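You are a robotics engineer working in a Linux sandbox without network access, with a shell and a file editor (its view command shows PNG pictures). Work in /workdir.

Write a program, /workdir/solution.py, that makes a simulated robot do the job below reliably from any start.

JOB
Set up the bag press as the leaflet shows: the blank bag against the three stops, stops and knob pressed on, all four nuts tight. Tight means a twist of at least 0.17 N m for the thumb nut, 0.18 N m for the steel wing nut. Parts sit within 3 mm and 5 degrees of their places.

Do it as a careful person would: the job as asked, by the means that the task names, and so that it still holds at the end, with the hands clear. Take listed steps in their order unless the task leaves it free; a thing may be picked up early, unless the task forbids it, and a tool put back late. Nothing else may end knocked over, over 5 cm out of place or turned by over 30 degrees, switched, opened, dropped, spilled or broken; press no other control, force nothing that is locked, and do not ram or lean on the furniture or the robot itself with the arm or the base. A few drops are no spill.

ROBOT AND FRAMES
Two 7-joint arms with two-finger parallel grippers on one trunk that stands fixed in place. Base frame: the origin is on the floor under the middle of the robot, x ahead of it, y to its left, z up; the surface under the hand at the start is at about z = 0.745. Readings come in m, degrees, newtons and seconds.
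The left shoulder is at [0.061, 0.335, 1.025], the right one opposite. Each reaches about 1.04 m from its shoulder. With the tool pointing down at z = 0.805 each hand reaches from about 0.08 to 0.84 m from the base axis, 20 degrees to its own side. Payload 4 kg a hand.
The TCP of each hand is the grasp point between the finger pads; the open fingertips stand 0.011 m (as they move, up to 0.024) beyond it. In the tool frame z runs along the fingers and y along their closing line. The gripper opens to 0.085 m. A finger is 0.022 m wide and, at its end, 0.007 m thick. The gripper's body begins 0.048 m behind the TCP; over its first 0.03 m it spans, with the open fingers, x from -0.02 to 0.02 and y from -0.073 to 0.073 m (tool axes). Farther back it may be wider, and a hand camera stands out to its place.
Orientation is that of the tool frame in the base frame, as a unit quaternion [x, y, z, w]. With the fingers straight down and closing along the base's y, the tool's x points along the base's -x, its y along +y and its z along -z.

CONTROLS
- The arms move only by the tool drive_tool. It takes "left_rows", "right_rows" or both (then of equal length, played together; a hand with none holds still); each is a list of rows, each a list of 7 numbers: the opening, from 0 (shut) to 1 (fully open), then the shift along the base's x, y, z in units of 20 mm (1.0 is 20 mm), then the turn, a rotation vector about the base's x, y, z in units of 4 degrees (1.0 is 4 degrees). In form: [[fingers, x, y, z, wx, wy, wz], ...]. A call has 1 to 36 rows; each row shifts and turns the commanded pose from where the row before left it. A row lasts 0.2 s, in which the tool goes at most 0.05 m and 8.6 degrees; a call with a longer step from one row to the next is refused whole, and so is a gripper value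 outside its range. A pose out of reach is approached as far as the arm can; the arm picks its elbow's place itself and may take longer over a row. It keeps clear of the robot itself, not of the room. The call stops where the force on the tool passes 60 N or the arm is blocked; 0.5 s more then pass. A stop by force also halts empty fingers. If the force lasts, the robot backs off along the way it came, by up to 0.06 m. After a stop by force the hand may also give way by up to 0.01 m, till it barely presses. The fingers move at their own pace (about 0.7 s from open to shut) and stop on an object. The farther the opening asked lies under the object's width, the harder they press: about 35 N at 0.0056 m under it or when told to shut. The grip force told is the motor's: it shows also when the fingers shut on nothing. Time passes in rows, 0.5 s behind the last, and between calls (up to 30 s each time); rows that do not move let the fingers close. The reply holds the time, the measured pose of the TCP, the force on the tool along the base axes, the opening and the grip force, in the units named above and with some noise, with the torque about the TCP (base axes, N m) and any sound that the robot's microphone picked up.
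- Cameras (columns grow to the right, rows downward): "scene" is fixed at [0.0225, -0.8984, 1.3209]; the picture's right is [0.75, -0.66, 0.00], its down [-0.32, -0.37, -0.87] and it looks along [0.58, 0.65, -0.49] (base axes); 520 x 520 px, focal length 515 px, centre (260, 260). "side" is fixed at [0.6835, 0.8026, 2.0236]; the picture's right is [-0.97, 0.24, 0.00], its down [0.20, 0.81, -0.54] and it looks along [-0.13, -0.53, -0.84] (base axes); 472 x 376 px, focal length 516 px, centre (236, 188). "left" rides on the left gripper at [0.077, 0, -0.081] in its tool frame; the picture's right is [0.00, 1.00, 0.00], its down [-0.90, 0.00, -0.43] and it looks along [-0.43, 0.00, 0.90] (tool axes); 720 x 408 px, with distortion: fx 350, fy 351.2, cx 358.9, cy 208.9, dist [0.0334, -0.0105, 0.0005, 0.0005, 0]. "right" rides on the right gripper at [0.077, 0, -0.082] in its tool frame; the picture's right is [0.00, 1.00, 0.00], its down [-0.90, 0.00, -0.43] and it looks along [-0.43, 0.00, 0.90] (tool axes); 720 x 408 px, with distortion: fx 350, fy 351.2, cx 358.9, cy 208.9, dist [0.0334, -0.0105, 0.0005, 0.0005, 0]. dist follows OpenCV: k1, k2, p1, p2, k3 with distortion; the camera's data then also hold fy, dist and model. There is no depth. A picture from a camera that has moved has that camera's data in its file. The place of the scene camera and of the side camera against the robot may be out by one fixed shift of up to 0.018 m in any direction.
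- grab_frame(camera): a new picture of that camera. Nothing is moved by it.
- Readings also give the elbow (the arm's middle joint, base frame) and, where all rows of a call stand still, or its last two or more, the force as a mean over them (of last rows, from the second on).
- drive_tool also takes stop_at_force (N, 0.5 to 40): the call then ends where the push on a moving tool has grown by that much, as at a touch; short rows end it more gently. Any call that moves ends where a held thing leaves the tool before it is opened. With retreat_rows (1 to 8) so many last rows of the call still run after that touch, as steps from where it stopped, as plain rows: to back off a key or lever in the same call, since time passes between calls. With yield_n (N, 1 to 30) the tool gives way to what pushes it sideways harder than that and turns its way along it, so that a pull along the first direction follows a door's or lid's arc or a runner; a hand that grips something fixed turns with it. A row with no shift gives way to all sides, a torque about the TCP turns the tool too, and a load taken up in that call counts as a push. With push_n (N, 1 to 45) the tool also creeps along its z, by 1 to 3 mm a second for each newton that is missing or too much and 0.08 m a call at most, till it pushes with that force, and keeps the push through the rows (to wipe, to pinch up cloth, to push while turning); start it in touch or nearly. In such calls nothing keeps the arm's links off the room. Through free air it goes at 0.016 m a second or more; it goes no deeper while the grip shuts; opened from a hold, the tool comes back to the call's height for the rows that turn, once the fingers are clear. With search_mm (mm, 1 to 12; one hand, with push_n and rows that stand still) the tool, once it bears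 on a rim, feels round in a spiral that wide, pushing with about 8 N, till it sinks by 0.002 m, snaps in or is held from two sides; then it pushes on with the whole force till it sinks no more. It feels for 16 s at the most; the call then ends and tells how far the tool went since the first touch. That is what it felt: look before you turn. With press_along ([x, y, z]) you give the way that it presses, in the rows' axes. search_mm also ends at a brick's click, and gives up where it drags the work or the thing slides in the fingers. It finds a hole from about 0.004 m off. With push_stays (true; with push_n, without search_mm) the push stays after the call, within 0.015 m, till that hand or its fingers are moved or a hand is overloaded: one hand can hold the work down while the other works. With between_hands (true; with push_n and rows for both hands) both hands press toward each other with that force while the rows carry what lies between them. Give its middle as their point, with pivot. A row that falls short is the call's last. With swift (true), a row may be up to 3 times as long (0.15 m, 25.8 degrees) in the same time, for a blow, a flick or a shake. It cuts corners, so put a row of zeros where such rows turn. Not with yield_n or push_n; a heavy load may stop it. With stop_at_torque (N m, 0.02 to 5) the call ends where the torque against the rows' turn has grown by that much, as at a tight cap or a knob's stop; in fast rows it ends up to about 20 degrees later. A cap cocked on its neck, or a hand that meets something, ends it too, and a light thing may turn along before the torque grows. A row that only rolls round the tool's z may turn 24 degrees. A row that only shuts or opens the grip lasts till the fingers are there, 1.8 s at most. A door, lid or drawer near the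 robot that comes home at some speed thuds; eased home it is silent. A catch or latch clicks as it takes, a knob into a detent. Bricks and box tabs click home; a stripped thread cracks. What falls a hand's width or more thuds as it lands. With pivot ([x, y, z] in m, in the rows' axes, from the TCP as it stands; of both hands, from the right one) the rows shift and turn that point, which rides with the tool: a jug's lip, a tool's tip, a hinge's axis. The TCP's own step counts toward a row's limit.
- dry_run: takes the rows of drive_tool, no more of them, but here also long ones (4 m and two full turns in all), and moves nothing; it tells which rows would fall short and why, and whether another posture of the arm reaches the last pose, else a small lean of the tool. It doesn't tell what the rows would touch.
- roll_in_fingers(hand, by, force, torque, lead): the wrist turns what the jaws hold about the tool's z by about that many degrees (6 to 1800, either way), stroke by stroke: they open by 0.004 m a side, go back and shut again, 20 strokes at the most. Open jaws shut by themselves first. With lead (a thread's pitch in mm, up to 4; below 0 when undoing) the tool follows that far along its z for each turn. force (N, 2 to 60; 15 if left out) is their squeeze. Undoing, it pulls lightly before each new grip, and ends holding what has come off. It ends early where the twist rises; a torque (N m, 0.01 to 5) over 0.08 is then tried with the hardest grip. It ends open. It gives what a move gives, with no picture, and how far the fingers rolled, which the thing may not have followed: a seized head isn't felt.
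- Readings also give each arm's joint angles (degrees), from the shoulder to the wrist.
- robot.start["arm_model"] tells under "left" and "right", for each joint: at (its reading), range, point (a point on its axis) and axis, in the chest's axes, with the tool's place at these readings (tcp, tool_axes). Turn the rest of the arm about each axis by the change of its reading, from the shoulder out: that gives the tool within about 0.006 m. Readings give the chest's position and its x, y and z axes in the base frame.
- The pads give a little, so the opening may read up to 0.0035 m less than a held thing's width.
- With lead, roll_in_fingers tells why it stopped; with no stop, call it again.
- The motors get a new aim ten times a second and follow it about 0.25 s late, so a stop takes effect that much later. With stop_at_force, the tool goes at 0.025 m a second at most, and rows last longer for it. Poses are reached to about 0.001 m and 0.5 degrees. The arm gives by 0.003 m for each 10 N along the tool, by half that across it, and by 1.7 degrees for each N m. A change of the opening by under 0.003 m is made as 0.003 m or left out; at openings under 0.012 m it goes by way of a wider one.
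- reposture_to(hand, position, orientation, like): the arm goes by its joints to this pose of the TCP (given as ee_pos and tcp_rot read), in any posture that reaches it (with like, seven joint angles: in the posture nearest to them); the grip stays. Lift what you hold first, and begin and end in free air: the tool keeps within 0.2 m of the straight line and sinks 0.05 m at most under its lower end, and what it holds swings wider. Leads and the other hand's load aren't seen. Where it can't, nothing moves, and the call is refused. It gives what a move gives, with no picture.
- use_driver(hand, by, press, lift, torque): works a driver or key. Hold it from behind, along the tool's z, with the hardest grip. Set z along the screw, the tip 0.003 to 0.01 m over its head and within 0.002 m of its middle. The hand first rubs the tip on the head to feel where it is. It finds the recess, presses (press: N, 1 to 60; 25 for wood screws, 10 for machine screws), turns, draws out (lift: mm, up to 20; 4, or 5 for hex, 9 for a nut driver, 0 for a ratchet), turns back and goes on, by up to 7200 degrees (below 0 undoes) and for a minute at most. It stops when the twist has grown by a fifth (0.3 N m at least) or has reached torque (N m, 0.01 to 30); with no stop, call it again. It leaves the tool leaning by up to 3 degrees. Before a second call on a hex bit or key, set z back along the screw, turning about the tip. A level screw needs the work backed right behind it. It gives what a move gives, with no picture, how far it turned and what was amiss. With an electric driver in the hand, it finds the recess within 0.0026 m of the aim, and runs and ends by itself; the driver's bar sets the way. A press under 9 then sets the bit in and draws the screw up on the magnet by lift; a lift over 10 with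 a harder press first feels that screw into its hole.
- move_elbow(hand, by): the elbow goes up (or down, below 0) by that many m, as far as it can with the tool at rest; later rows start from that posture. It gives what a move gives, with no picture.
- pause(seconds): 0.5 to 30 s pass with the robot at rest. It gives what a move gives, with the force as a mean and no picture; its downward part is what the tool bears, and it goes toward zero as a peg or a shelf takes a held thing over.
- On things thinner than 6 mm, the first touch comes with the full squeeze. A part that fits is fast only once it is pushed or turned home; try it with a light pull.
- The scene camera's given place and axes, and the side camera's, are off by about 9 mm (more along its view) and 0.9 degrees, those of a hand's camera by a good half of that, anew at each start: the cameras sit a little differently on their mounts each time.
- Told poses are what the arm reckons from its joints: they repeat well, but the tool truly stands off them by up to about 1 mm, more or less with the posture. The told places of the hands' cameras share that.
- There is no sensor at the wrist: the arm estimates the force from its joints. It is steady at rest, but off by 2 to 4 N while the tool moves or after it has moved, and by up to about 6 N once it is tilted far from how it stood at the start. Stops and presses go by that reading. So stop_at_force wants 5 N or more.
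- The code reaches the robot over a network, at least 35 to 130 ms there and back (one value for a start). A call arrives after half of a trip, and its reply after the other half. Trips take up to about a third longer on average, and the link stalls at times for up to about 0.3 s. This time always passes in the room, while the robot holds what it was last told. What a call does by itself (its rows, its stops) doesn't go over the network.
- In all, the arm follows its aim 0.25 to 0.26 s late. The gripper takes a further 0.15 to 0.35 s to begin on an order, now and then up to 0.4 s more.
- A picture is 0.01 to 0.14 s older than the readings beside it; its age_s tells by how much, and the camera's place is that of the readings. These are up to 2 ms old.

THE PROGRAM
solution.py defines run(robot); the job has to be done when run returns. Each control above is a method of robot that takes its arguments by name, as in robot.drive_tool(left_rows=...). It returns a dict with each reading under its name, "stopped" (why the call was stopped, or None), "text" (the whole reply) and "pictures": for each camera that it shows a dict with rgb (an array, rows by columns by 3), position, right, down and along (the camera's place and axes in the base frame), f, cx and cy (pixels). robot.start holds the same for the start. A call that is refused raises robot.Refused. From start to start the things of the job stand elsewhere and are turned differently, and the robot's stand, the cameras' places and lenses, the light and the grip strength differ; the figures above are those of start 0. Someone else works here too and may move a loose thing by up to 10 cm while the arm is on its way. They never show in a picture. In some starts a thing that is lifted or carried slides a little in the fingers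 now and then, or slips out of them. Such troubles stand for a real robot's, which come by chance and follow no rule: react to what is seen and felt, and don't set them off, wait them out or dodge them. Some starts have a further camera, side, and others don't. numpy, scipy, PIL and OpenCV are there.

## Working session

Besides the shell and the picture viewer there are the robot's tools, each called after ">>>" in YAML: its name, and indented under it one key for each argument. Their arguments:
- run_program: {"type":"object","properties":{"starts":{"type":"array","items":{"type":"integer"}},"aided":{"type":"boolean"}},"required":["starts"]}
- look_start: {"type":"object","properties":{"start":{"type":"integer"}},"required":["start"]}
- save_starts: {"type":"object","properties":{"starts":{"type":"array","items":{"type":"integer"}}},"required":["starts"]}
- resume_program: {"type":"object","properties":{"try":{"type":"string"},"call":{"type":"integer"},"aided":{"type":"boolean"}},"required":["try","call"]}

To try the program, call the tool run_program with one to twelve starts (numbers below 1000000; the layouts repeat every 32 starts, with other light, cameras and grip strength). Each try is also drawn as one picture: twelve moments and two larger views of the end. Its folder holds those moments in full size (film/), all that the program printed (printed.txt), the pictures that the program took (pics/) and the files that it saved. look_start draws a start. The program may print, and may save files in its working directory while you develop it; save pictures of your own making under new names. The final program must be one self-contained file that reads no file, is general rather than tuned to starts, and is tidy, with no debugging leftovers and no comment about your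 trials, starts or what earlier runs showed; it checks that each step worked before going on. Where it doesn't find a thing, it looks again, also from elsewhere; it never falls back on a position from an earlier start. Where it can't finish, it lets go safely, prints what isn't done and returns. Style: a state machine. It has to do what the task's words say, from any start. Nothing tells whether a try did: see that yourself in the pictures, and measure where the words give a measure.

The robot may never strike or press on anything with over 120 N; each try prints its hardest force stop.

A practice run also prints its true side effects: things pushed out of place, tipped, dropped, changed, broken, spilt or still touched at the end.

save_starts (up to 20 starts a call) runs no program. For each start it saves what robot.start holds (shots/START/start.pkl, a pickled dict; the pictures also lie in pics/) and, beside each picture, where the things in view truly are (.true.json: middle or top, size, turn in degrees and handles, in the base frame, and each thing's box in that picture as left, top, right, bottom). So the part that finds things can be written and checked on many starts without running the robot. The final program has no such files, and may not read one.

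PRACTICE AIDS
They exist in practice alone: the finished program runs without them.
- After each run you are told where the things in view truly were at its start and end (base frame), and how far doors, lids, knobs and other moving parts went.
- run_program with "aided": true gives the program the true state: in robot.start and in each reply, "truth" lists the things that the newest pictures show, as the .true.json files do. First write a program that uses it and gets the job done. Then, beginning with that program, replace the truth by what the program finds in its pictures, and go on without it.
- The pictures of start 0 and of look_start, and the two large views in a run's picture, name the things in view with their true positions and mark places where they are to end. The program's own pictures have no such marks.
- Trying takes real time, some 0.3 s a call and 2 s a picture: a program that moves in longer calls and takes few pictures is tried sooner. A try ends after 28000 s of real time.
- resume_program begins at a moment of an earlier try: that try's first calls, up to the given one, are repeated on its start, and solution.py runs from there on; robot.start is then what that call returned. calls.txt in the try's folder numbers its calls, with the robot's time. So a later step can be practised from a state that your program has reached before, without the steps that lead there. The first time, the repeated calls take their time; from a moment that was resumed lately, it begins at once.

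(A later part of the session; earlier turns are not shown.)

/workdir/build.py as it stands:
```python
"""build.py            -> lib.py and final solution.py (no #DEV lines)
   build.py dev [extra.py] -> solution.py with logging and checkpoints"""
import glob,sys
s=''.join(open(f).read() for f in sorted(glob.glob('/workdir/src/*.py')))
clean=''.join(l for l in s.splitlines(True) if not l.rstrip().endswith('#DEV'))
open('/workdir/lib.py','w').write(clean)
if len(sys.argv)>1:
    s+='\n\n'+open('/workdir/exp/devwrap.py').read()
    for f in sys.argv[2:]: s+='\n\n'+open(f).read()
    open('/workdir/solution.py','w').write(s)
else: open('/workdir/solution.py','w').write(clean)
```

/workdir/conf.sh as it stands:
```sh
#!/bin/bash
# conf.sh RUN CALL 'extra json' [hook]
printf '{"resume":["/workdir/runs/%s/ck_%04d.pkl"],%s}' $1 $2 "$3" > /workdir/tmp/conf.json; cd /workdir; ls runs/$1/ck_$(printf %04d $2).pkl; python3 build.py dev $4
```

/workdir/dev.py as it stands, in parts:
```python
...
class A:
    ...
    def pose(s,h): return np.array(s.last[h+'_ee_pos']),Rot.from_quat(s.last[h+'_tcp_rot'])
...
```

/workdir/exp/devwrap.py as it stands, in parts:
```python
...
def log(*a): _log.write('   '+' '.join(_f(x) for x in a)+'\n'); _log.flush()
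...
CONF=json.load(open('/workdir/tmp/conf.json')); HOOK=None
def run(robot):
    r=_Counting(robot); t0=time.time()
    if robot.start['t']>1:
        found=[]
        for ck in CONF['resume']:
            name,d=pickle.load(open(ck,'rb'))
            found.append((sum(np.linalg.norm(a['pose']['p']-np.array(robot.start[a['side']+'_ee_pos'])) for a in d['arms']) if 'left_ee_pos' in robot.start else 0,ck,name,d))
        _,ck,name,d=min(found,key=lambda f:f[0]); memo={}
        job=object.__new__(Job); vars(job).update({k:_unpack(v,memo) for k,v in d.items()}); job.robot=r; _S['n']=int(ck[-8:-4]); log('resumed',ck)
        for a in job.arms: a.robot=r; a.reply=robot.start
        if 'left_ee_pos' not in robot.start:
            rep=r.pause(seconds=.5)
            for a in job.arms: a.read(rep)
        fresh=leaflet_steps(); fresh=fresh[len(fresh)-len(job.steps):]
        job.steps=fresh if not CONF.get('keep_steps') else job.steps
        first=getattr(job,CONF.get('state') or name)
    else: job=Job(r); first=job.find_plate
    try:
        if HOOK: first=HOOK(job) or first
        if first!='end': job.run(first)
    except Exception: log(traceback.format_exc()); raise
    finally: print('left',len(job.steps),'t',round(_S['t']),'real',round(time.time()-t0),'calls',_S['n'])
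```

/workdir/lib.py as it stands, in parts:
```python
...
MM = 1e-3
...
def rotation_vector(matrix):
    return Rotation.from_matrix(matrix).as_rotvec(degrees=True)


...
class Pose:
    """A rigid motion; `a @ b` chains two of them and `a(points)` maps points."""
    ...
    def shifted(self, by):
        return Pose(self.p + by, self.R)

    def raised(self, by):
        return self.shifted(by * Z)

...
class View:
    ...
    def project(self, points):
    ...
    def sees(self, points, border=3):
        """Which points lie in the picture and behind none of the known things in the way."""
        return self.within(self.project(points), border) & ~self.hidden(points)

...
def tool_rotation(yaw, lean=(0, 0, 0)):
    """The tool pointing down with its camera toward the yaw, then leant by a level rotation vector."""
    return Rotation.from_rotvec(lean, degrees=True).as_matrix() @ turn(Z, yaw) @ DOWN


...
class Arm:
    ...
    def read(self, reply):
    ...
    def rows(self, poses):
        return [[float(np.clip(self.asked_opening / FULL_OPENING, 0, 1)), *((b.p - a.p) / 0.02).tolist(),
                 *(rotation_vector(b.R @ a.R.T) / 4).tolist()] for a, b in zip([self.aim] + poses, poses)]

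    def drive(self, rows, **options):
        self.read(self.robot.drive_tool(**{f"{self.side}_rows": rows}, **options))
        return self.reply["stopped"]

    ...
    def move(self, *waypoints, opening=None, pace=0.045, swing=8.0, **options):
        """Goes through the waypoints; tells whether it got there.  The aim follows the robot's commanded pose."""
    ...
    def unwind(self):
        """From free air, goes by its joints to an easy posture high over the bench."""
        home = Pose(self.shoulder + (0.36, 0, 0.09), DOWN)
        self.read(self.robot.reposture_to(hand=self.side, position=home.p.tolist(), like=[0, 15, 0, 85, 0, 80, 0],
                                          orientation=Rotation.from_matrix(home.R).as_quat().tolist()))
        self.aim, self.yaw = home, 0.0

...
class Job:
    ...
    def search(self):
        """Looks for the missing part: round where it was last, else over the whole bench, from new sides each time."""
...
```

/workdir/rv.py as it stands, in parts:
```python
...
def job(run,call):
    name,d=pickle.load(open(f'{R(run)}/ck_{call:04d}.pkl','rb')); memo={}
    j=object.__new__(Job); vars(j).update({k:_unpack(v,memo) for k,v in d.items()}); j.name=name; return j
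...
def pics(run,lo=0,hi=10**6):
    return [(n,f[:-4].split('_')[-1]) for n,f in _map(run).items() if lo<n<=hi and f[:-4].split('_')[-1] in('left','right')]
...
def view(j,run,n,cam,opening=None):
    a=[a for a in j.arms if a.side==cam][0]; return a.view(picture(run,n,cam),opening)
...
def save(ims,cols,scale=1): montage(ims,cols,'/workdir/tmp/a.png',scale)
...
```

View /workdir/tmp/a.png

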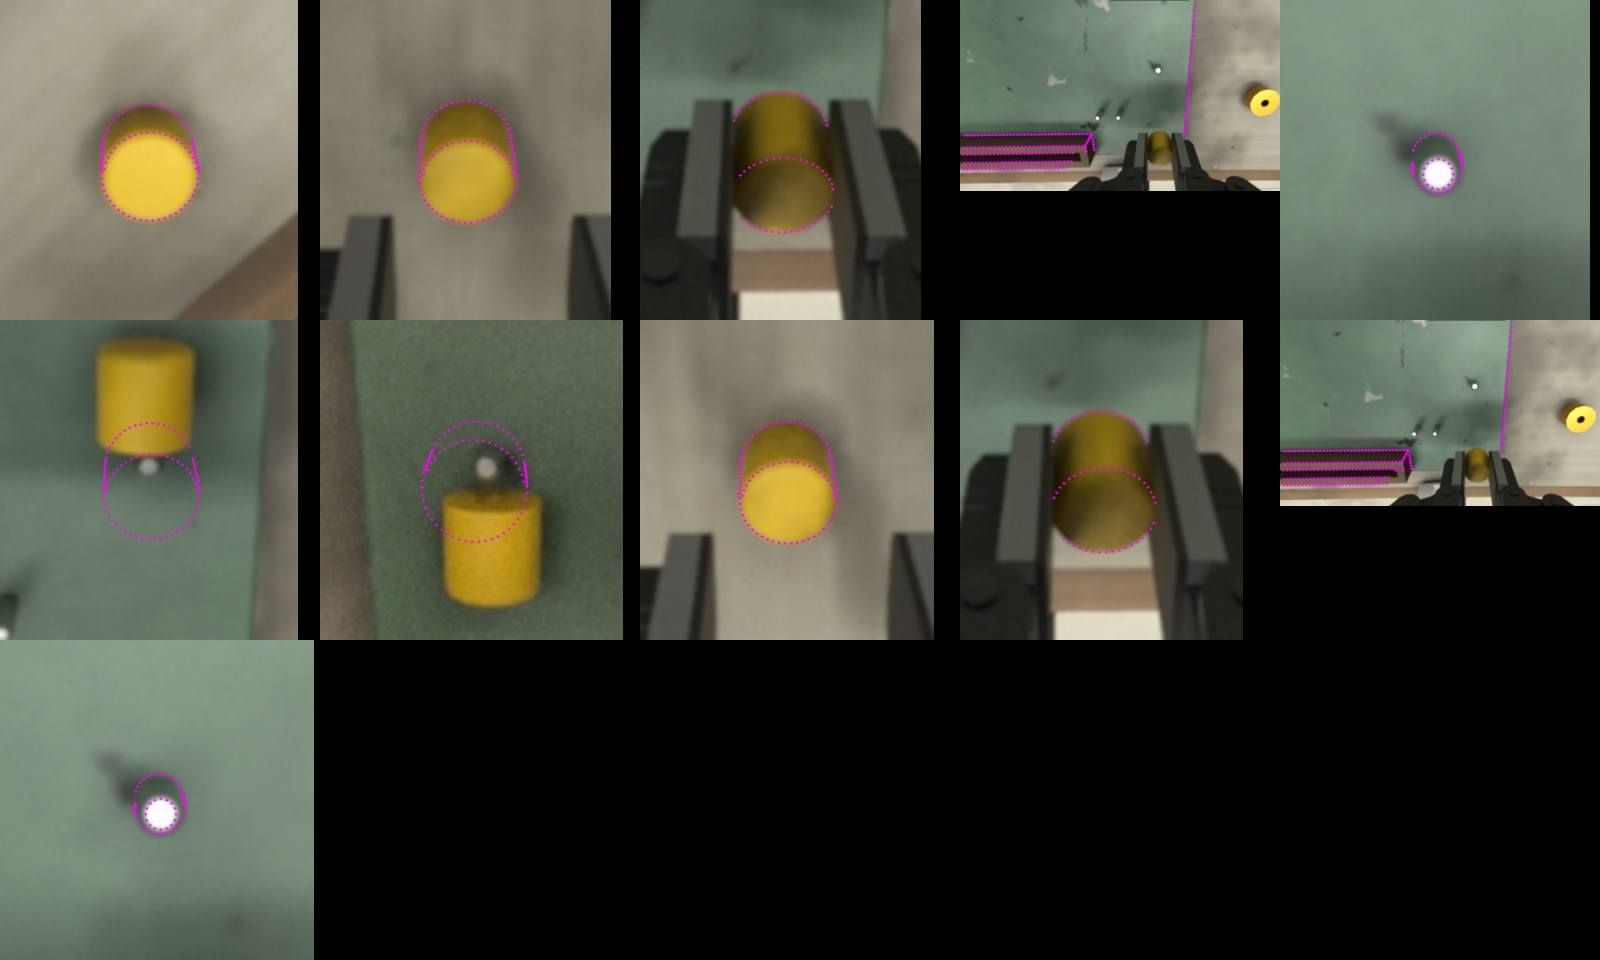

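```bash
cd /workdir; cat > exp/k2.py <<'EOF'
def HOOK(job):
    rng=np.random.default_rng(1)
    for arm in job.arms: arm.unwind()
    for arm in job.arms:
        s=arm.outward[1]
        for i in range(9):
            tool=Pose((rng.uniform(.4,.68),s*rng.uniform(-.05,.2),0.93),tool_rotation(rng.uniform(-100,100)))
            E=lambda ref: (arm.pose.p-ref.p)/MM
            arm.move(tool.shifted((-.05,0.02*s,0.04))); e0=E(arm.aim)
            arm.move(tool); e1=E(tool)
            arm.drive(arm.rows([arm.aim]*2)); e2=E(tool)
            arm.move(tool.raised(-.012),pace=.004); e3=E(tool.raised(-.012))
            fix=tool.shifted(-e3*MM*(1,1,0))
            arm.move(fix.raised(-.022),pace=.004,stop_at_force=8); e4=E(tool.raised(-.022))
            arm.move(fix.raised(-.028),pace=.004,stop_at_force=8); e5=E(tool.raised(-.028))
            log(arm.side[0],e0,'|',e1,e2,'| down',e3,'| fixed',e4,e5,rotation_vector(arm.pose.R@tool.R.T))
            if i%3==2:
                a=arm.pose; arm.read(job.robot.move_elbow(hand=arm.side,by=-0.02 if i==2 else 0.02)); b=E(arm.aim)
                log('elbow',(a.p-arm.aim.p)/MM,b,[l for l in arm.reply['text'].split('\n') if not l.startswith(('left','right','chest','t:'))])
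        arm.unwind()
    return 'end'
EOF
python3 build.py dev exp/k2.py
```

```text
(no output)
```

>>> resume_program:
  try: "027_start113"
  call: 0

```text
refused: call: 1 to 352 in that try
```

```bash
cd /workdir; python3 - <<'EOF'
import re
for l in open('runs/028_start113/log.txt'): print(re.sub(r'(\d\.\d)\d+',r'\1',l.rstrip())[:220])
EOF
```

```text
Traceback (most recent call last):
  File "<stdin>", line 2, in <module>
FileNotFoundError: [Errno 2] No such file or directory: 'runs/028_start113/log.txt'
```

```bash
cd /workdir; python3 - <<'EOF'
s=open('exp/devwrap.py').read()
s=s.replace("if robot.start['t']>1:","if robot.start['t']>1 and CONF.get('resume'):")
open('exp/devwrap.py','w').write(s)
EOF
head -5 runs/027_start113/calls.txt | cut -c1-150; ./conf.sh 027_start113 $(ls runs/027_start113/ck_*.pkl | head -1 | sed 's/.*ck_0*//;s/.pkl//') '"real":900' exp/k2.py
```

```text
1 7.8 s reposture_to
2 7.8 s grab_frame
3 15.7 s reposture_to
4 15.8 s grab_frame
5 19.9 s drive_tool
runs/027_start113/ck_0037.pkl
```

>>> resume_program:
  try: "027_start113"
  call: 37

```text
start 113: the program ran to its end; ended at 243 s after 118 calls; force stops 0; side effects: none; picture: runs/028_start113/film.png
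truly, at the start (base frame, m): screen rest middle [0.622, -0.241, 0.765], turned -107.0 degrees; screen rest middle [0.402, -0.062, 0.762], turned -173.0 degrees; hinge block middle [0.418, -0.377, 0.764], turned -132.0 degrees; hinge block middle [0.59, -0.448, 0.764], turned 149.0 degrees; hinge bar middle [0.688, 0.332, 0.776], turned -90.0 degrees; hinge keeper middle [0.803, -0.369, 0.758], turned -47.0 degrees; hinge keeper middle [0.726, -0.416, 0.758], turned 162.0 degrees; flat paper bag middle [0.754, 0.34, 0.815], turned -90.0 degrees; small printing screen middle [0.545, 0.332, 0.768], turned -90.0 degrees; clamp jaw middle [0.579, -0.332, 0.759], turned -90.0 degrees; clamp jaw middle [0.579, -0.394, 0.759], turned -90.0 degrees; small squeegee middle [0.702, -0.218, 0.787], turned 54.0 degrees; register stop middle [0.432, -0.224, 0.763], turned 76.0 degrees; register stop middle [0.444, -0.259, 0.763], turned -13.0 degrees; register stop middle [0.443, -0.304, 0.763], turned -127.0 degrees; thumb nut middle [0.497, -0.192, 0.762], turned -149.0 degrees
truly, at the end (base frame, m): screen rest middle [0.622, -0.241, 0.765], turned -107.0 degrees; screen rest middle [0.402, -0.062, 0.762], turned -173.0 degrees; hinge block middle [0.418, -0.377, 0.764], turned -132.0 degrees; hinge block middle [0.59, -0.448, 0.764], turned 149.0 degrees; hinge bar middle [0.688, 0.332, 0.776], turned -90.0 degrees; hinge keeper middle [0.803, -0.369, 0.758], turned -47.0 degrees; hinge keeper middle [0.726, -0.416, 0.758], turned 162.0 degrees; flat paper bag middle [0.754, 0.34, 0.815], turned -90.0 degrees; small printing screen middle [0.545, 0.332, 0.768], turned -90.0 degrees; clamp jaw middle [0.579, -0.332, 0.759], turned -90.0 degrees; clamp jaw middle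 [0.579, -0.394, 0.759], turned -90.0 degrees; small squeegee middle [0.702, -0.218, 0.787], turned 54.0 degrees; register stop middle [0.432, -0.224, 0.763], turned 76.0 degrees; register stop middle [0.444, -0.259, 0.763], turned -13.0 degrees; register stop middle [0.443, -0.304, 0.763], turned -127.0 degrees; thumb nut middle [0.497, -0.192, 0.762], turned -149.0 degrees
left 20 t 242 real 92 calls 155
```

```bash
cd /workdir; cat > lg.py <<'EOF'
import re,sys,glob
# lg.py RUNGLOB [from-regex [nlines]]
f=glob.glob(f'/workdir/runs/{sys.argv[1]}*/log.txt')[0]; L=open(f).read().split('\n')
if len(sys.argv)>2:
    i=next(i for i,l in enumerate(L) if re.search(sys.argv[2],l)); L=L[i:i+int(sys.argv[3]) if len(sys.argv)>3 else None]
def short(m):
    v=float(m[0]); return m[0]
for l in L:
    if 'move_elbow' in l or l.startswith(('choose','fasten')): continue
    l=re.sub(r'-0(?=[ \])])','0',l)
    if not re.match(r'\s+(transfer|inspect|hunch|plate \[0)',l): l=re.sub(r'(\d\.\d\d)\d+',r'\1',l)
    print(l.strip()[:200] if l.startswith(' ') else '>'+l)
EOF
python3 lg.py 028
```

```text
resumed /workdir/runs/027_start113/ck_0037.pkl
reposture_to None
reposture_to None
l [-0.21 -1.41 0.2] | [-0.01 -0.51 -0.4] [-0.51 -0.21 0] | down [-0.21 -0.31 0] | fixed [-0.21 -0.21 0.1] [-0.11 -0.01 -0.1] [0.06 0.09 -0.02]
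l [0.17 -0.25 0] | [-0.02 -0.35 1] [-0.12 -0.15 -0.5] | down [-0.12 -0.25 -0.5] | fixed [-0.62 -0.05 0.6] [-0.42 -0.35 0.6] [0.01 0.11 -0.18]
l [-1.05 -0.1 -0.6] | [-0.05 0.2 -0.6] [-0.45 0.2 -0.2] | down [-0.25 0 0] | fixed [0.04 0.1 -0.5] [0.14 -0.2 0] [-0.22 -0.02 0.06]
elbow [-0.11 -0.2 0] [0.08 0 0] ()
l [0.68 -0.07 0.3] | [-0.61 -0.07 1] [-0.61 0.02 1] | down [-0.61 0.02 0.4] | fixed [-0.21 -0.27 0.6] [-0.11 -0.37 1] [-0.00 0.11 -0.06]
l [-0.22 -0.30 1] | [-0.02 0.09 0.1] [-0.32 0.39 0.2] | down [-0.42 0.29 0.2] | fixed [-0.22 0.49 0.8] [-0.22 -0.50 1] [0 0 -0.15]
l [0.42 0.39 0.7] | [-0.57 -0.01 0.5] [-0.37 0.49 0.8] | down [-0.27 0.59 0.2] | fixed [-0.17 0.19 0.5] [-0.27 0.29 0.6] [0 0 0.03]
elbow [-0.55 0.87 0.6] [-0.55 0.37 0.8] ()
l [-0.16 -0.17 0.2] | [-0.76 0.92 1.5] [-0.86 1.02 1.2] | down [-0.76 0.82 1.1] | fixed [0.23 -0.57 1.5] [0.13 -0.77 1.5] [-0.25 0.00 0.23]
l [-0.21 0.90 0.1] | [-0.81 -0.09 1.5] [-0.81 0.10 1.3] | down [-0.51 0.20 1.5] | fixed [-0.71 0.40 0.8] [-0.51 0.30 0.8] [-0.17 0.31 0.17]
l [-0.66 1.10 1.5] | [-0.66 0.70 0.7] [-1.06 1.00 1.2] | down [-1.06 0.90 1.6] | fixed [-0.06 -0.69 2.0] [0.03 -0.49 1.5] [0.10 0.12 0.01]
elbow [-1.02 0.40 1.5] [-1.02 0.30 1.5] ()
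reposture_to None
r [-0.63 0.96 -0.6] | [-0.43 1.26 -0.7] [-1.03 0.56 -0.5] | down [-1.03 0.66 -0.5] | fixed [-0.13 -0.53 0.2] [0.27 -0.03 -0.4] [-0.08 0.07 -0.17]
r [-0.19 0.86 1.3] | [0.20 0.16 -0.2] [-0.39 0.36 0.2] | down [-0.39 0.06 0.6] | fixed [0.00 0.86 0.5] [-0.29 0.46 -0.2] [0.11 0.02 0.26]
r [-1.47 0.55 0.3] | [-0.77 0.65 0.2] [-0.87 0.85 0.1] | down [-0.87 0.85 0.5] | fixed [0.22 -0.74 0.4] [0.02 -0.84 0.1] [0 0 0.21]
elbow [-0.84 0.00 0.1] [-1.04 0.90 0] ()
r [-0.38 1.04 0.6] | [-0.38 1.54 0.7] [-0.28 1.14 0.6] | down [-0.08 0.84 0.5] | fixed [-0.18 0.14 1] [-0.48 0.14 0.9] [-0.00 -0.11 0.10]
r [-0.75 1.33 1.3] | [-0.55 1.43 0.5] [-0.75 1.13 1] | down [-1.15 1.23 0.6] | fixed [0.04 0.13 1] [0.54 0.43 0.8] [0 0 0.09]
r [-0.52 1.22 1] | [-0.62 1.52 1] [-0.92 1.32 1] | down [-0.92 1.62 0.6] | fixed [0.37 -0.77 0.9] [0.47 -0.57 1.5] [0.03 0.15 0.26]
elbow [-0.44 1.04 1.5] [-0.84 1.44 1.4] ()
MISS [-0.55 2.8 1.4] [0.31 0.14 0.06] [0 -0.9 -0.2]
r [-0.55 2.8 1.4] | [-0.75 1.42 1.7] [-0.75 1.52 1.6] | down [-0.65 1.22 1.8] | fixed [-0.25 -0.77 1.5] [0.14 0.22 1.7] [-0.04 0.10 -0.03]
r [-0.01 1.00 1.2] | [-0.41 0.70 2.2] [-0.51 0.80 2.0] | down [-1.21 1.10 1.5] | fixed [0.58 -0.09 1.9] [0.38 0.00 1.8] [0.03 -0.10 0.17]
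r [-0.48 1.70 1.2] | [-0.98 0.90 2.4] [-0.78 0.80 2.0] | down [-0.58 1.10 2.0] | fixed [0.01 -0.29 1.2] [0.41 -0.29 1.5] [-0.09 -0.05 0.04]
elbow [-0.17 0.80 1.5] [-0.37 0.90 1.7] ()
reposture_to None
>
```

```bash
cd /workdir; for d in runs/027_start{96,101,106,108}; do echo == $d; awk '/^seat /{k=$2" "$(NF)} /^   seat/{print k, $0} /^   pressed|in place/{print}' $d/log.txt | sed -E 's/([0-9]\.[0-9])[0-9]+/\1/g; s/stopped in row [0-9]+ \([a-z]+ hand\): //; s/ +/ /g' | cut -c1-110; done
```

```text
== runs/027_start96
stop right seat [0.3 0.3 4.5] [0.0 -0.3 -0.0] [-0.2 -0.1 0] the force on the to
 pressed [-1.3 0.7 1.3] [-2.1 -1.3 3.7] True
 in place [0.4 0.8 0.9] [0.0 -0.1 -0.6] 0.8
stop right seat [-0.4 0.0 1.7] [-0.1 -0.1 -0.2] [-1.1 -1 1.4] the force on the to
 pressed [-0.7 0.4 1.4] [-2.8 -2.9 4.2] True
 in place [0.7 0.9 1.4] [0.1 0.1 -1.5] 0.8
stop right seat [-0.7 -0.7 1.2] [-0.1 -0.0 0.1] [-2.2 -1.3 0.5] the force on the to
 pressed [-0.0 -0.7 0.8] [-2.0 -2.1 4.5] True
 in place [-0.8 1.6 -2.6] [-0.5 -1.0 -0.0] 0.6
rest right seat [0.0 -0.1 0.0] [-0 -0.0 -0.0] [-0.8 -1.7 1.1] the force on the to
 in place [-0.3 0.3 -1.0] [0.1 -0.4 -0.0] 0.8
rest right seat [-0.0 -1.0 0.0] [-0.1 -0 -0.0] [-1.6 -1 0.1] the force on the to
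 in place [-0.1 0.3 -0.7] [-0.0 -0.2 -0.2] 0.7
hinge left seat [0.1 2.2 39.6] [0.2 -0.0 0.0] [-0.5 -0.4 -0.5] the force on the too
hinge left seat [0.2 2.2 39.6] [-0 -0.2 -0.0] [-0.4 -0.5 -0.2] the force on the too
hinge left seat [-2.4 0.7 -0.2] [-0.2 -0.6 0.0] [-0.5 0.4 0.2] it sank and bears ag
 in place [-0.0 -1.7 -0.2] [0.4 -0.7 -0.1] 0.7
== runs/027_start101
stop right seat [0.8 -0.4 1.6] [0.0 -0.1 0.0] [-0.7 -0.5 1] the force on the to
 pressed [0.5 0.1 0.1] [-1.7 -1.6 2.7] True
 in place [-1.1 0.2 -1.7] [0.5 -0.3 0.4] 0.7
stop right seat [1.6 1.0 8.5] [-0.0 0.0 0.0] [-1.3 0 0] the force on the to
stop right seat [1.0 0.2 1.2] [-0.0 -0.0 0.0] [-0.8 0.6 2.0] the force on the to
 pressed [0.2 0.5 0.1] [-2.3 -1.1 1.9] True
 in place [-1.4 0.3 -2.2] [0.3 -0.4 0.3] 0.7
== runs/027_start106
stop right seat [0.6 1.2 9.0] [0.1 -0.1 -0.0] [1.8 -0.8 1.3] the force on the to
stop right seat [1.2 2.0 8.6] [0.3 -0.3 -0.0] [0.5 -0.6 1] the force on the to
stop right seat [-0.2 -1.4 -0.4] [2.3 -0.6 0.1] [0.8 0.6 2.9] it sank and bears a
 pressed [0.5 -0.0 0.5] [1.5 -1.4 2.4] False
 in place [-1.8 1.4 -0.3] [0.1 -0.5 -1.5] 0.7
stop right seat [0.3 -0.6 1.3] [0.2 0.1 -0.1] [1.6 -0.2 0.2] the force on the to
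 pressed [0.4 0.7 0.1] [-0.9 -1.4 2.7] True
 in place [-1.6 1.3 -0.1] [-0.0 0.1 -1.4] 0.7
stop right seat [0.0 -0.5 1.5] [0.1 0.1 -0.0] [1.1 -1.4 2.1] the force on the to
 pressed [-0.3 -0.2 0.3] [1.2 -0.7 1.7] True
 in place [-1.6 1.4 -1.2] [-0.5 -0.0 -1.0] 0.7
rest right seat [0.2 -1.5 0.1] [-0 0.1 -0.2] [0 -0.1 0.6] the force on the to
 in place [-1.3 1.2 -0.0] [0.0 0.4 -0.2] 0.7
rest right seat [-0.0 -0.8 -0.1] [0.2 -0.0 -0.3] [0.9 0.2 1] the force on the to
 in place [-0.8 1.4 0.4] [-0.2 -0.0 0.1] 0.7
hinge left seat [-0.2 -0.1 40.0] [0.0 -0.1 -0.3] [-0.2 -1.5 0.4] the force on the too
hinge left seat [-0.3 0.2 25.2] [0.0 -0.1 -0.3] [-0.6 -1.2 0.6] the force on the too
hinge left seat [0.1 0.0 0.4] [-0.2 1.1 -0.1] [-0.2 -0.8 1.3] it sank and bears ag
 in place [2.1 -1.8 -0.1] [-0.0 -0.0 -0.0] 0.7
== runs/027_start108
stop right seat [-0.2 1.8 8.5] [0.0 -0.0 -0.0] [-0.2 -0.3 -0.8] the force on the to
stop right seat [0.3 2.4 8.0] [0.0 -0.0 -0.0] [-0.4 -0.1 -0.5] the force on the to
stop right seat [-0.5 -0.3 0.5] [0.5 -0.6 0.0] [0.9 0.4 -0.2] it sank and bears a
 pressed [1.1 0.4 -0.7] [-0.7 -1 2.1] True
 in place [-0.7 0.1 -1.0] [0.0 -0.1 0.9] 0.7
stop right seat [0.8 0.7 8.4] [0.2 0.0 -0.0] [0.3 0.1 1.2] the force on the to
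stop right seat [0.3 0.3 8.0] [0.2 0.0 -0.0] [-0.2 -0.2 -0.1] the force on the to
stop right seat [-0.4 -1.5 -0.7] [1.8 -1.2 0.0] [0.8 0.2 -0.5] it sank and bears a
 pressed [-0.0 -0.1 -0.5] [-0.4 -0.9 1.2] False
 in place [-0.6 -0.3 -1.5] [-0.1 0.1 0.3] 0.8
stop right seat [0.4 -0.0 1.2] [0 -0.1 -0.0] [-0.1 -0.6 0.6] the force on the to
 pressed [0.9 1.2 -0.3] [-1.8 -0.1 3.0] True
 in place [-0.6 -0.2 -1.2] [-0.1 -0.0 0.9] 0.8
rest right seat [0.9 1.3 13.8] [0 0.0 0.0] [-0.2 -0.5 0.1] the force on the to
rest right seat [1.5 1.8 13.7] [0.1 0.0 0.0] [-0.1 -0.2 0.1] the force on the to
rest right seat [-0.1 -1.4 -0.0] [0.1 0.0 0.2] [-0.5 0.1 1.4] it sank and bears a
 in place [-0.5 -0.6 -1.3] [-0.2 -0.1 0.1] 0.8
rest right seat [-0.4 -0.6 -0.2] [-0.1 -0.0 -0.1] [2.0 0.7 0.7] the force on the to
 in place [-1.8 -0.7 -0.9] [-0.1 -0.0 0.0] 0.8
hinge right seat [-1.2 -0.3 38.6] [-0.1 -0.0 0.0] [-0.4 -0.8 -0.2] the force on the to
hinge right seat [-1.3 -0.2 26.1] [-0.3 -0.1 -0.1] [-0.9 -1 -0.7] the force on the to
hinge right seat [-2.3 -1.0 -0.1] [0.4 -0.5 -0.2] [0 0.7 0.6] it sank and bears a
 in place [-1.4 0.5 -2.1] [-0.2 0.7 -0.1] 0.7
hinge right seat [0.9 -0.9 39.5] [-0.1 0.1 0.0] [-0.5 -0.1 -0.2] the force on the to
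hinge right seat [0.4 -1.2 -0.0] [-0.1 0.4 0.0] [-1.7 -0.2 6.8] 
 in place [-0.2 0.1 -1.0] [-0.1 -0.0 -0.2] 0.7
hinge left seat [0.7 -1.3 15.7] [-0.3 -0.3 -0.0] [-1.1 -1.7 -1.4] the force on the too
hinge left seat [0.7 -1.1 15.6] [-0.2 -0.0 -0.1] [-0.6 -1.5 -1.5] the force on the too
hinge left seat [-3.4 -0.8 10.4] [-0.4 0.2 0.1] [0.4 -2.7 -2.6] it sank and bears ag
hinge left seat [-4.5 3.0 -0.4] [2.5 0.1 -0.1] [0 -2.5 -1.4] it sank and bears ag
 in place [-0.8 1.1 -0.6] [0.1 0.4 0.0] 0.8
keeper right seat [-0.3 0.0 1.4] [-0.0 -0.1 -0.2] [0.9 0.3 1] the force on the t
 in place [-1.4 0.9 0.9] [-1.6 -0.1 0.3] 0.7
keeper right seat [0.2 -0.5 0.0] [0.1 0.2 0.0] [0.7 -1 0.1] the force on the t
 in place [0.1 0.3 -0.2] [0.4 -0.2 0.0] 0.7
thumb left seat [1.1 -0.9 9.7] [0.0 0.1 -0.2] [-0.3 -2.4 1.2] the force on the too
thumb left seat [1.2 -0.9 9.6] [0.0 0.1 -0.2] [0.3 -2.5 0.6] the force on the too
thumb left seat [-1.8 1.1 5.1] [-0.2 -0.4 -0.0] [1.1 -2.9 -0.1] it sank and bears ag
 in place [0.9 -0.2 -1.3] [-0.1 1.0 0.9] 0.7
thumb right seat [-0.3 -0.5 5.9] [0.1 0.4 0.0] [0.6 0.7 0] the force on the to
 in place [-0.2 -0.5 -0.5] [-0.1 -0.2 -0.3] 0.8
 in place [2.1 -3.4 -0.3] [-0.1 -0.2 -0.0] 0.8
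 in place [1.7 -2.8 -0.4] [-0.0 -0.0 -0.1] 0.8
 in place [1.8 -2.3 -0.3] [-0.0 -0.0 -0.0] 0.8
 in place [2.1 -2.3 -0.5] [-0.1 0.0 -0.1] 0.8
 in place [2.1 -1.2 -0.5] [-0.0 0.1 -0.1] 0.8
```

```bash
cd /workdir; python3 lg.py 027_start106 '^seat stop' 9; python3 lg.py 027_start108 '^seat hinge bar' 12;  python3 lg.py 027_start101 '^carry stop #47' 14 | cut -c1-150; python3 lg.py 027_start101 '^inspect stop #95' 8 | cut -c1-150;  python3 lg.py 027_start106 '^inspect hinge block' 14 | cut -c1-150; grep -c . runs/027_start106/log.txt; awk '/^[a-z]/' runs/027_start106/log.txt | sed -n '/#158/,/carry/p' | cut -c1-60 | tr '\n' ';'
```

```text
>seat stop #53 t126 v6 right
seat [0.66 1.24 9.0] [0.11 -0.11 -0.08] [1.8 -0.8 1.3] stopped in row 6 (right hand): the force on the to
seat [1.26 2.0 8.6] [0.34 -0.34 -0.08] [0.5 -0.6 1] stopped in row 4 (right hand): the force on the to
HEARD heard: snap
seat [-0.23 -1.45 -0.40] [2.3 -0.68 0.14] [0.8 0.6 2.9] stopped in row 2 (right hand): it sank and bears a
>press stop #59 t142 v6 right
pressed [0.54 -0.01 0.57] [1.5 -1.4 2.4] False
>check stop #62 t148 v6 right
>seat hinge bar #216 t380 v47 left
seat [0.70 -1.30 15.7] [-0.37 -0.32 -0.00] [-1.1 -1.7 -1.4] stopped in row 7 (left hand): the force on the too
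seat [0.70 -1.10 15.6] [-0.21 -0.01 -0.18] [-0.6 -1.5 -1.5] stopped in row 5 (left hand): the force on the too
seat [-3.4 -0.80 10.4] [-0.45 0.24 0.12] [0.4 -2.7 -2.6] stopped in row 2 (left hand): it sank and bears ag
seat [-4.5 3.0 -0.45] [2.5 0.15 -0.11] [0 -2.5 -1.4] stopped in row 2 (left hand): it sank and bears ag
>check hinge bar #223 t400 v47 left
in place [-0.80 1.17 -0.67] [0.13 0.40 0.03] 0.81
>inspect keeper #227 t403 v48 left
inspect keeper (keeper [0.712 0.08 1.505] [0.594 -0.386 0.754] 91.7 0 1.352)
>plan keeper #232 t413 v49 right
>carry stop #47 t115 v3 right
STOPPED stopped in row 15 (right hand): the held thing left the tool
go failed True stopped in row 15 (right hand): the held thing left the tool [0.01 0.02 -0.04]
TROUBLE it slipped out of the fingers
>recover stop #48 t119 v3 right
>inspect stop #48 t119 v3 right
inspect stop (stop [0.543 0.218 1.193] [0.38 -0.375 0.754] -6.2 0 1.157)
>plan stop #52 t123 v4 right
transfer right final 0.376 w 18.0 pick [0.38 -0.377 0.783] -81.2 [4.9 0.765 0] put [0.549 0.056 0.801] 30.0 [-2.5 4.3 0]
>grasp stop #52 t123 v4 right
pregrasp [0.11 -1.10 0] [0 0 -0.01] (63.6 78.8) 0.77
gripped 0.01 0.01 [0.57 0.32 -0.42]
>carry stop #58 t132 v5 right
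>inspect stop #95 t186 v15 right
inspect stop None
TROUBLE it is not where it was seen
>recover stop #100 t192 v16 right
>search stop #100 t192 v16 right
MISS [3.7 0.57 1.76] [0 0.22 0] [-0.5 -0.9 0.5]
>inspect hinge block #152 t264 v31 right
inspect hinge block (hinge block [0.792 -0.163 0.617] [0.628 -0.3 0.754] -135.0 0 1.349)
>plan hinge block #156 t268 v32 right
transfer right final 2.4 w 24.0 pick [0.629 -0.301 0.784] -45.0 [-10.6 -10.6 0] put [0.671 0.138 0.802] -0.029 [-0.008 -15.0 0]
>grasp hinge block #156 t268 v32 right
pregrasp [-0.20 -0.83 0] [0 0 -0.06] (8.1 237.2) 0.03
TROUBLE it has been moved
>recover hinge block #158 t270 v33 right
>inspect hinge block #158 t270 v33 right
inspect hinge block None
TROUBLE it is not where it was seen
>recover hinge block #162 t273 v34 right
303
recover hinge block #158 t270 v33 right;choose hinge block #158 t270 v33 right;inspect hinge block #158 t270 v33 right;recover hinge block #162 t273 v34 right;choose hinge block #162 t273 v34 right;track_plate hinge block #162 t273 v34 right;choose hinge block #166 t277 v34 right;search hinge block #166 t277 v34 right;choose hinge block #174 t290 v34 right;follow_hunch hinge block #174 t290 v34 right;choose hinge block #178 t297 v34 right;inspect hinge block #178 t297 v34 right;plan hinge block #183 t307 v35 left;grasp hinge block #183 t307 v35 left;carry hinge block #189 t316 v36 left;
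```

```bash
cd /workdir; awk '/^[a-z]/' runs/027_start101/log.txt | sed -n '/#100/,$p' | cut -c1-60 | grep -v choose | tr '\n' ';'; grep -E "hunch " runs/027_start101/log.txt | grep -v follow | cut -c1-100; cat > tmp/s1.py <<'EOF'
from rv import *
run='027_start101'; j=job(run,100); P=np.array([0.72,0.001,0.763]); ims=[]
for p in pics(run,100):
    v=view(j,run,*p,0.085)
    if v.sees(P[None],20)[0]:
        u=np.round(v.project(P)).astype(int); im=cv2.getRectSubPix(np.ascontiguousarray(v.rgb[:,:,::-1]),(120,120),tuple(map(float,u))); im=cv2.resize(im,None,fx=2,fy=2); cv2.putText(im,str(p[0]),(5,20),0,.7,(0,0,255),2); ims.append(im)
save(ims,6)
EOF
./py tmp/s1.py
```

```text
recover stop #100 t192 v16 right;search stop #100 t192 v16 right;follow_hunch stop #110 t212 v16 left;follow_hunch stop #115 t223 v16 right;search stop #119 t225 v16 right;follow_hunch stop #155 t270 v16 right;follow_hunch stop #159 t277 v16 right;search stop #163 t279 v16 right;follow_hunch stop #199 t324 v16 right;follow_hunch stop #205 t339 v16 left;search stop #209 t343 v16 left;follow_hunch stop #245 t388 v16 right;follow_hunch stop #250 t403 v16 left;search stop #254 t405 v16 left;give_up stop #254 t405 v16 left;   hunch [0.715 -0.002 0.762] None
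   hunch [0.715 -0.002 0.762] None
   hunch [0.717 -0 0.762] None
   hunch [0.717 -0 0.762] None
   hunch [0.717 0.004 0.762] None
   hunch [0.718 0.004 0.762] None
   hunch [0.715 0.004 0.762] None
   hunch [0.715 0.004 0.762] None
```

View /workdir/tmp/a.png

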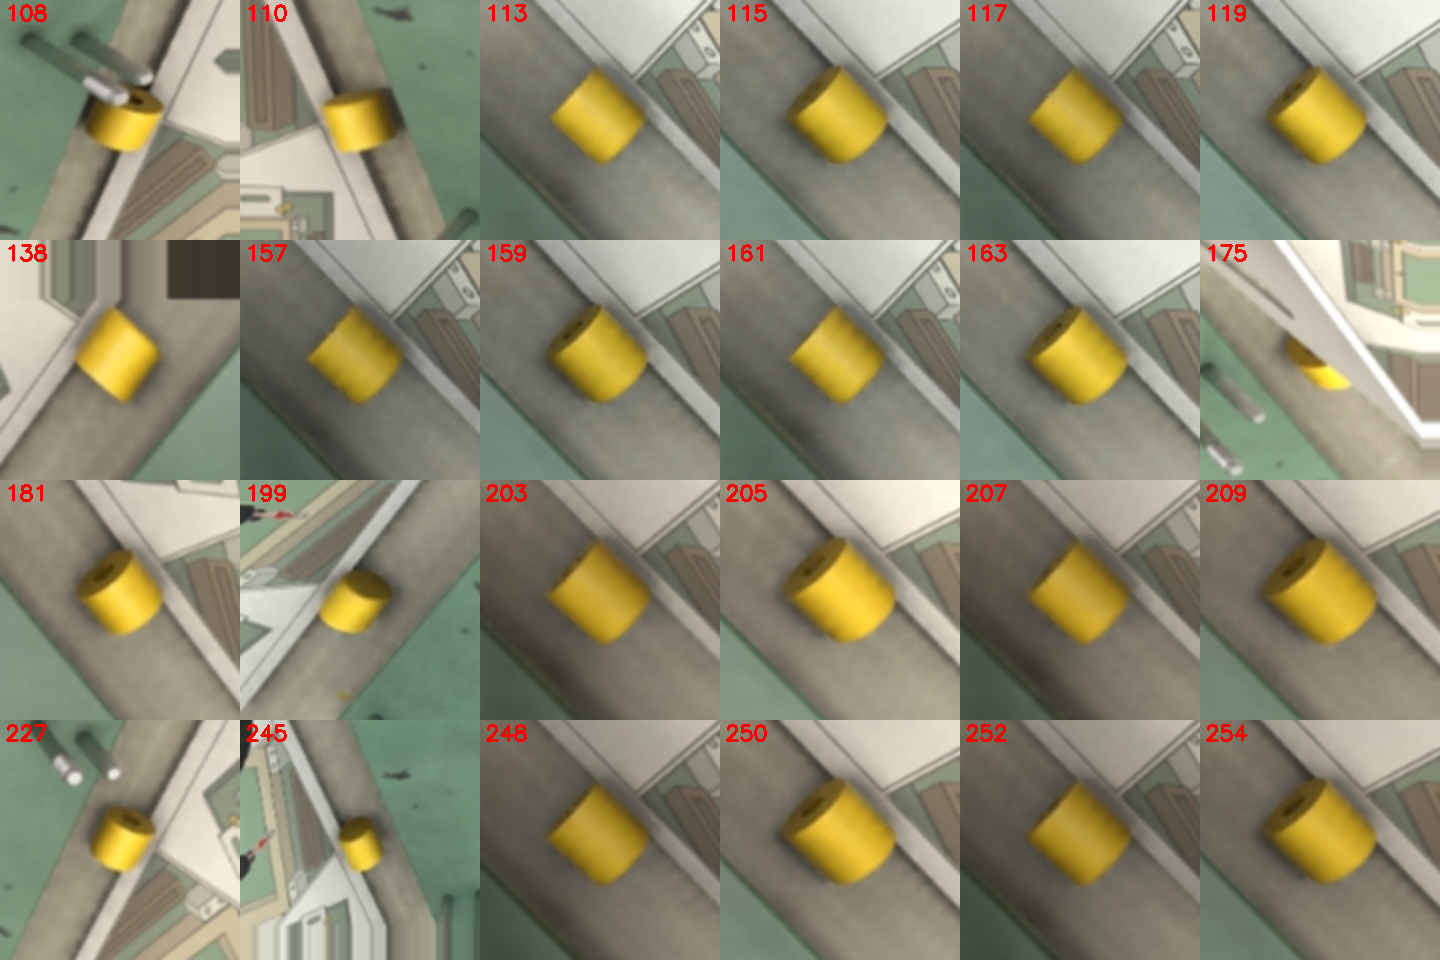

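```bash
cd /workdir; python3 lg.py 027_start100 '^set_down stop #131' 200 | grep -E "inspect stop \(|transfer|set down|TROUBLE" | sed -E 's/([0-9]\.[0-9]{2})[0-9]+/\1/g' | cut -c1-150
```

```text
set down [-0.06 -0.36 1.7] None
inspect stop (stop [-0.24 -0.81 -1.85] [0.49 -0.14 0.79] 177.8 180.0 1.11)
transfer left ROUGH 1.78 w 17.9 pick [0.49 -0.14 0.79] -45.0 [0 0 0] put [0.52 0.24 0.78] -90.0 [0 0 0]
set down [-0.57 0.34 -0.39] None
inspect stop (stop [1.74 2.1 0.39] [0.52 0.24 0.77] 135.4 180.0 1.06)
transfer left ROUGH 1.77 w 17.9 pick [0.52 0.24 0.78] 60.0 [0 0 0] put [0.52 0.24 0.78] 60.0 [0 0 0]
set down [0.26 -0.63 0.19] None
inspect stop (stop [0.59 -2.8 -0.2] [0.52 0.23 0.77] -177.5 180.0 1.13)
transfer left ROUGH 2.3 w 17.9 pick [0.52 0.23 0.78] -75.0 [0 0 0] put [0.52 0.24 0.78] -75.0 [0 0 0]
set down [-0.77 -0.02 1.10] None
inspect stop (stop [1.51 1.51 -1.10] [0.52 0.24 0.77] -178.9 180.0 1.14)
transfer left ROUGH 1.77 w 17.9 pick [0.52 0.24 0.78] -60.0 [0 0 0] put [0.52 0.24 0.78] -60.0 [0 0 0]
set down [-2.2 0.13 0.31] None
inspect stop (stop [1.83 1.02 -0.31] [0.52 0.24 0.77] 179.7 180.0 1.13)
transfer left ROUGH 1.87 w 17.9 pick [0.52 0.24 0.78] 75.0 [0 0 0] put [0.52 0.24 0.78] 75.0 [0 0 0]
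set down [-1.15 -0.20 0.69] None
inspect stop (stop [1.26 -3.2 -0.69] [0.52 0.23 0.77] 175.2 180.0 1.03)
transfer left ROUGH 2.0 w 18.0 pick [0.52 0.23 0.78] -75.0 [0 0 0] put [0.52 0.24 0.78] -75.0 [0 0 0]
set down [-0.89 -0.7 -0.09] None
inspect stop (stop [1.93 1.86 0.09] [0.52 0.24 0.77] 179.5 180.0 1.12)
transfer left ROUGH 2.3 w 17.9 pick [0.52 0.24 0.78] 75.0 [0 0 0] put [0.52 0.24 0.78] 75.0 [0 0 0]
set down [-0.29 -0.14 -0.20] None
inspect stop (stop [0.75 -3.3 0.20] [0.52 0.23 0.77] -177.5 180.0 1.16)
transfer left ROUGH 2.2 w 17.9 pick [0.52 0.23 0.78] 75.0 [0 0 0] put [0.52 0.24 0.78] 75.0 [0 0 0]
set down [-0.72 -0.15 -0.20] None
inspect stop (stop [0.94 -3.3 0.20] [0.52 0.23 0.77] -174.7 180.0 1.13)
transfer left ROUGH 1.78 w 18.0 pick [0.52 0.23 0.78] -90.0 [0 0 0] put [0.52 0.24 0.78] -90.0 [0 0 0]
set down [0.32 -0.70 -0.29] None
inspect stop (stop [1.23 -0.03 0.29] [0.52 0.23 0.77] -168.2 180.0 1.13)
transfer left ROUGH 1.78 w 17.9 pick [0.52 0.23 0.78] 60.0 [0 0 0] put [0.52 0.24 0.78] 60.0 [0 0 0]
set down [0.04 -0.31 0.09] None
inspect stop (stop [0.53 -3.4 -0.09] [0.52 0.23 0.77] -174.3 180.0 1.12)
transfer left ROUGH 2.1 w 18.0 pick [0.52 0.23 0.78] -75.0 [0 0 0] put [0.52 0.24 0.78] -75.0 [0 0 0]
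set down [0.53 0.03 0.10] None
```

```bash
cd /workdir; cat src/d_calib.py
```

```text
# ---------------------------------------------------------------- calibrating a hand camera

class Chart:
    """A level patch of the room, seen from straight above: rows run along x, columns along y."""

    def __init__(self, low, high, z, cell):
        self.low, self.high, self.z, self.cell = np.array(low[:2], float), np.array(high[:2], float), z, cell
        self.shape = tuple(np.ceil((self.high - self.low) / cell).astype(int))

    def points(self, cells):
        """From (column, row) to the room."""
        cells = np.asarray(cells, float)
        return np.concatenate([self.low + cells[..., ::-1] * self.cell, np.full(cells.shape[:-1] + (1,), self.z)], -1)

    def grid(self):
        return self.points(np.stack(np.meshgrid(np.arange(self.shape[1]), np.arange(self.shape[0])), -1))

    def pixels(self, view):
        """Each cell's place in the picture, and whether the picture shows it."""
        coarse = view.project(self.points(np.stack(np.meshgrid(*(np.arange(0, n + 8, 8) for n in self.shape[::-1])), -1)))
        columns, rows = np.meshgrid(*(np.arange(n, dtype=np.float32) / 8 for n in self.shape[::-1]))
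        pixels = cv2.remap(coarse.astype(np.float32), columns, rows, cv2.INTER_LINEAR)
        return pixels, (view.sample(pixels, view.open_area) > 0) & view.within(pixels)

    def draw(self, view):
        pixels, covered = self.pixels(view)
        return view.sample(pixels, view.rgb), covered


def colour_cast(colours):
    """The tint of pixels that are mostly grey in truth."""
    return np.median((colours + 6) / (colours + 6).mean(1, keepdims=True), 0)


def mount_by_pads(arm, pictures, shifts):
    """The camera's mount as the open finger pads tell it; they alone stay sharp in the mean picture."""
    mean = dict(pictures[0], rgb=np.mean([p["rgb"] for p in pictures], 0),
                position=np.zeros(3), right=X, down=Y, along=Z)
    views, shape = [View(mean)], pad_shape(round(arm.opening / MM, 1))
    expected = (arm.told_camera @ arm.mount).inv
    tries = [fit(views, shape, expected.shifted(np.array(shift) * (MM, MM, 1.5 * MM)), (8, 8, 12, 0.01, 0.01, 0.01), (12, 8, 5, 3, 2, 2))
             for shift in itertools.product(shifts, repeat=3)]
    pads = max(tries, key=lambda pose: edge_score(views, shape, pose))
    return arm.told_camera.inv @ pads.inv, edge_score(views, shape, pads)


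def feature_tracks(views, level):
    """Spots that show in several pictures: for each sighting its picture, its spot and its pixel."""
    found = []
    for view in views:
        reach = view.on_level([(0, 0), (719, 0), (160, 300), (560, 300)], level)
        chart = Chart(np.maximum(reach.min(0), view.pose.p - 0.35), np.minimum(reach.max(0), view.pose.p + 0.35), level, 0.7 * MM)
        image, covered = chart.draw(view)
        inner = cv2.erode(covered.astype(np.uint8), np.ones((15, 15), np.uint8))
        keys, looks = cv2.SIFT_create(1200, contrastThreshold=0.008).detectAndCompute(cv2.cvtColor(image, cv2.COLOR_RGB2GRAY), inner)
        keep = [i for i, key in enumerate(keys) if 2.5 < key.size < 20]
        found.append((chart.points(np.reshape([keys[i].pt for i in keep], (-1, 2))), looks[keep] if keep else np.zeros((0, 128))))
    links = []
    starts = np.cumsum([0] + [len(places) for places, _ in found])
    for (i, (places, looks)), (j, (others, other_looks)) in itertools.combinations(enumerate(found), 2):
        if min(len(places), len(others)) > 1:
            unlike = cdist(looks, other_looks) + 1e4 * (cdist(places, others) > 0.02)
            best, second = np.partition(unlike, 1, axis=1)[:, :2].T
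            links += [(starts[i] + a, starts[j] + unlike[a].argmin()) for a in np.flatnonzero((best < 170) & (best < 0.7 * second))]
    links = np.reshape(links, (-1, 2)).astype(int)
    graph = sparse.coo_matrix((np.ones(len(links)), links.T), shape=(starts[-1],) * 2)
    spot = connected_components(graph, directed=False)[1]
    picture = np.repeat(np.arange(len(views)), np.diff(starts))
    count = np.bincount(spot)
    distinct = np.bincount(np.unique(np.c_[spot, picture], axis=0)[:, 0])
    keep = ((count > 1) & (count == distinct))[spot]
    places = np.vstack([places for places, _ in found])
    return picture[keep], np.unique(spot[keep], return_inverse=True)[1], places[keep]


def adjust_mount(views, mount, pivot):
    """Bundle adjustment: turns the mount about the pivot (camera's frame) till the pictures agree on level surfaces."""
    picture, spot, places = feature_tracks(views, MAT_LEVEL)
    if len(spot) < 30:
        return mount
    seen = np.vstack([v.normalised(v.project(places[picture == i])) for i, v in enumerate(views) if (picture == i).any()])
    origins = np.array([(v.told @ mount).p for v in views])[picture]
    rotations = np.array([(v.told @ mount).R for v in views])[picture]
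    spots = np.stack([np.bincount(spot, places[:, k]) for k in range(3)], 1) / np.bincount(spot)[:, None]
    first_spot = 3 + 6 * len(views)
    columns = np.c_[np.tile(np.arange(3), (len(spot), 1)), 3 + 6 * picture[:, None] + np.arange(6),
                    first_spot + 3 * spot[:, None] + np.arange(3)]
    heights = first_spot + 2 + 3 * np.arange(len(spots))
    spread = np.r_[[0.007] * 3, np.tile([0.4 * MM] * 3 + [0.0006] * 3, len(views)), np.full(spots.size, 0.02)]

    def misses(u):
        local = np.einsum("nij,ni->nj", rotations, spots[spot] + u[:, 9:] - origins - u[:, 3:6])
        local = Rotation.from_rotvec(-u[:, :3]).apply(Rotation.from_rotvec(-u[:, 6:9]).apply(local) - pivot) + pivot
        return ((local[:, :2] / local[:, 2:] - seen) * views[0].focal).ravel()

    x = np.zeros(len(spread))
    for scale in (10, 6, 4, 2, 1, 0.7, 0.5, 0.5, 0.5):
        miss = misses(x[columns])
        slopes = np.stack([(misses(x[columns] + 1e-6 * e) - miss) / 1e-6 for e in np.eye(12)], 1)
        J = sparse.csr_matrix((slopes.ravel(), (np.repeat(np.arange(len(miss)), 12), np.repeat(columns, 2, 0).ravel())),
                              (len(miss), len(x)))
        error = np.linalg.norm(miss.reshape(-1, 2), axis=1)
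        weight = np.repeat(1 / (1 + (error / scale) ** 2) ** 2, 2) / 0.3 ** 2
        stiffness, strayed = spread ** -2.0, x.copy()
        if scale <= 2:
            above = (spots[:, 2] + x[heights])[:, None] - (BENCH_LEVEL, MAT_LEVEL, PLATE_LEVEL)
            strayed[heights] = above[np.arange(len(above)), np.abs(above).argmin(1)]
            stiffness[heights] += (MM * (1 + (strayed[heights] / (2.5 * MM * scale)) ** 2)) ** -2
        x -= spsolve((J.T @ sparse.diags(weight) @ J + sparse.diags(stiffness)).tocsc(), J.T @ (weight * miss) + stiffness * strayed)
    return mount @ Pose().turned(Rotation.from_rotvec(x[:3]).as_matrix(), pivot)


def calibrate(arm, pictures):
    """Finds where the camera truly sits on the hand; tells whether the pads were made out."""
    for shifts in ((-10, -5, 0, 5, 10), (-3, 0, 3), (-6, -1.5, 1.5, 6)):
        arm.mount, score = mount_by_pads(arm, pictures, shifts)
        if score > 0.7:
            break
    pivot = (arm.told_camera @ arm.mount).inv(np.zeros(3))
    arm.mount = adjust_mount([arm.view(p) for p in pictures], arm.mount, pivot)
    arm.mount, score = mount_by_pads(arm, pictures, [0])
    return score > 0.4
```

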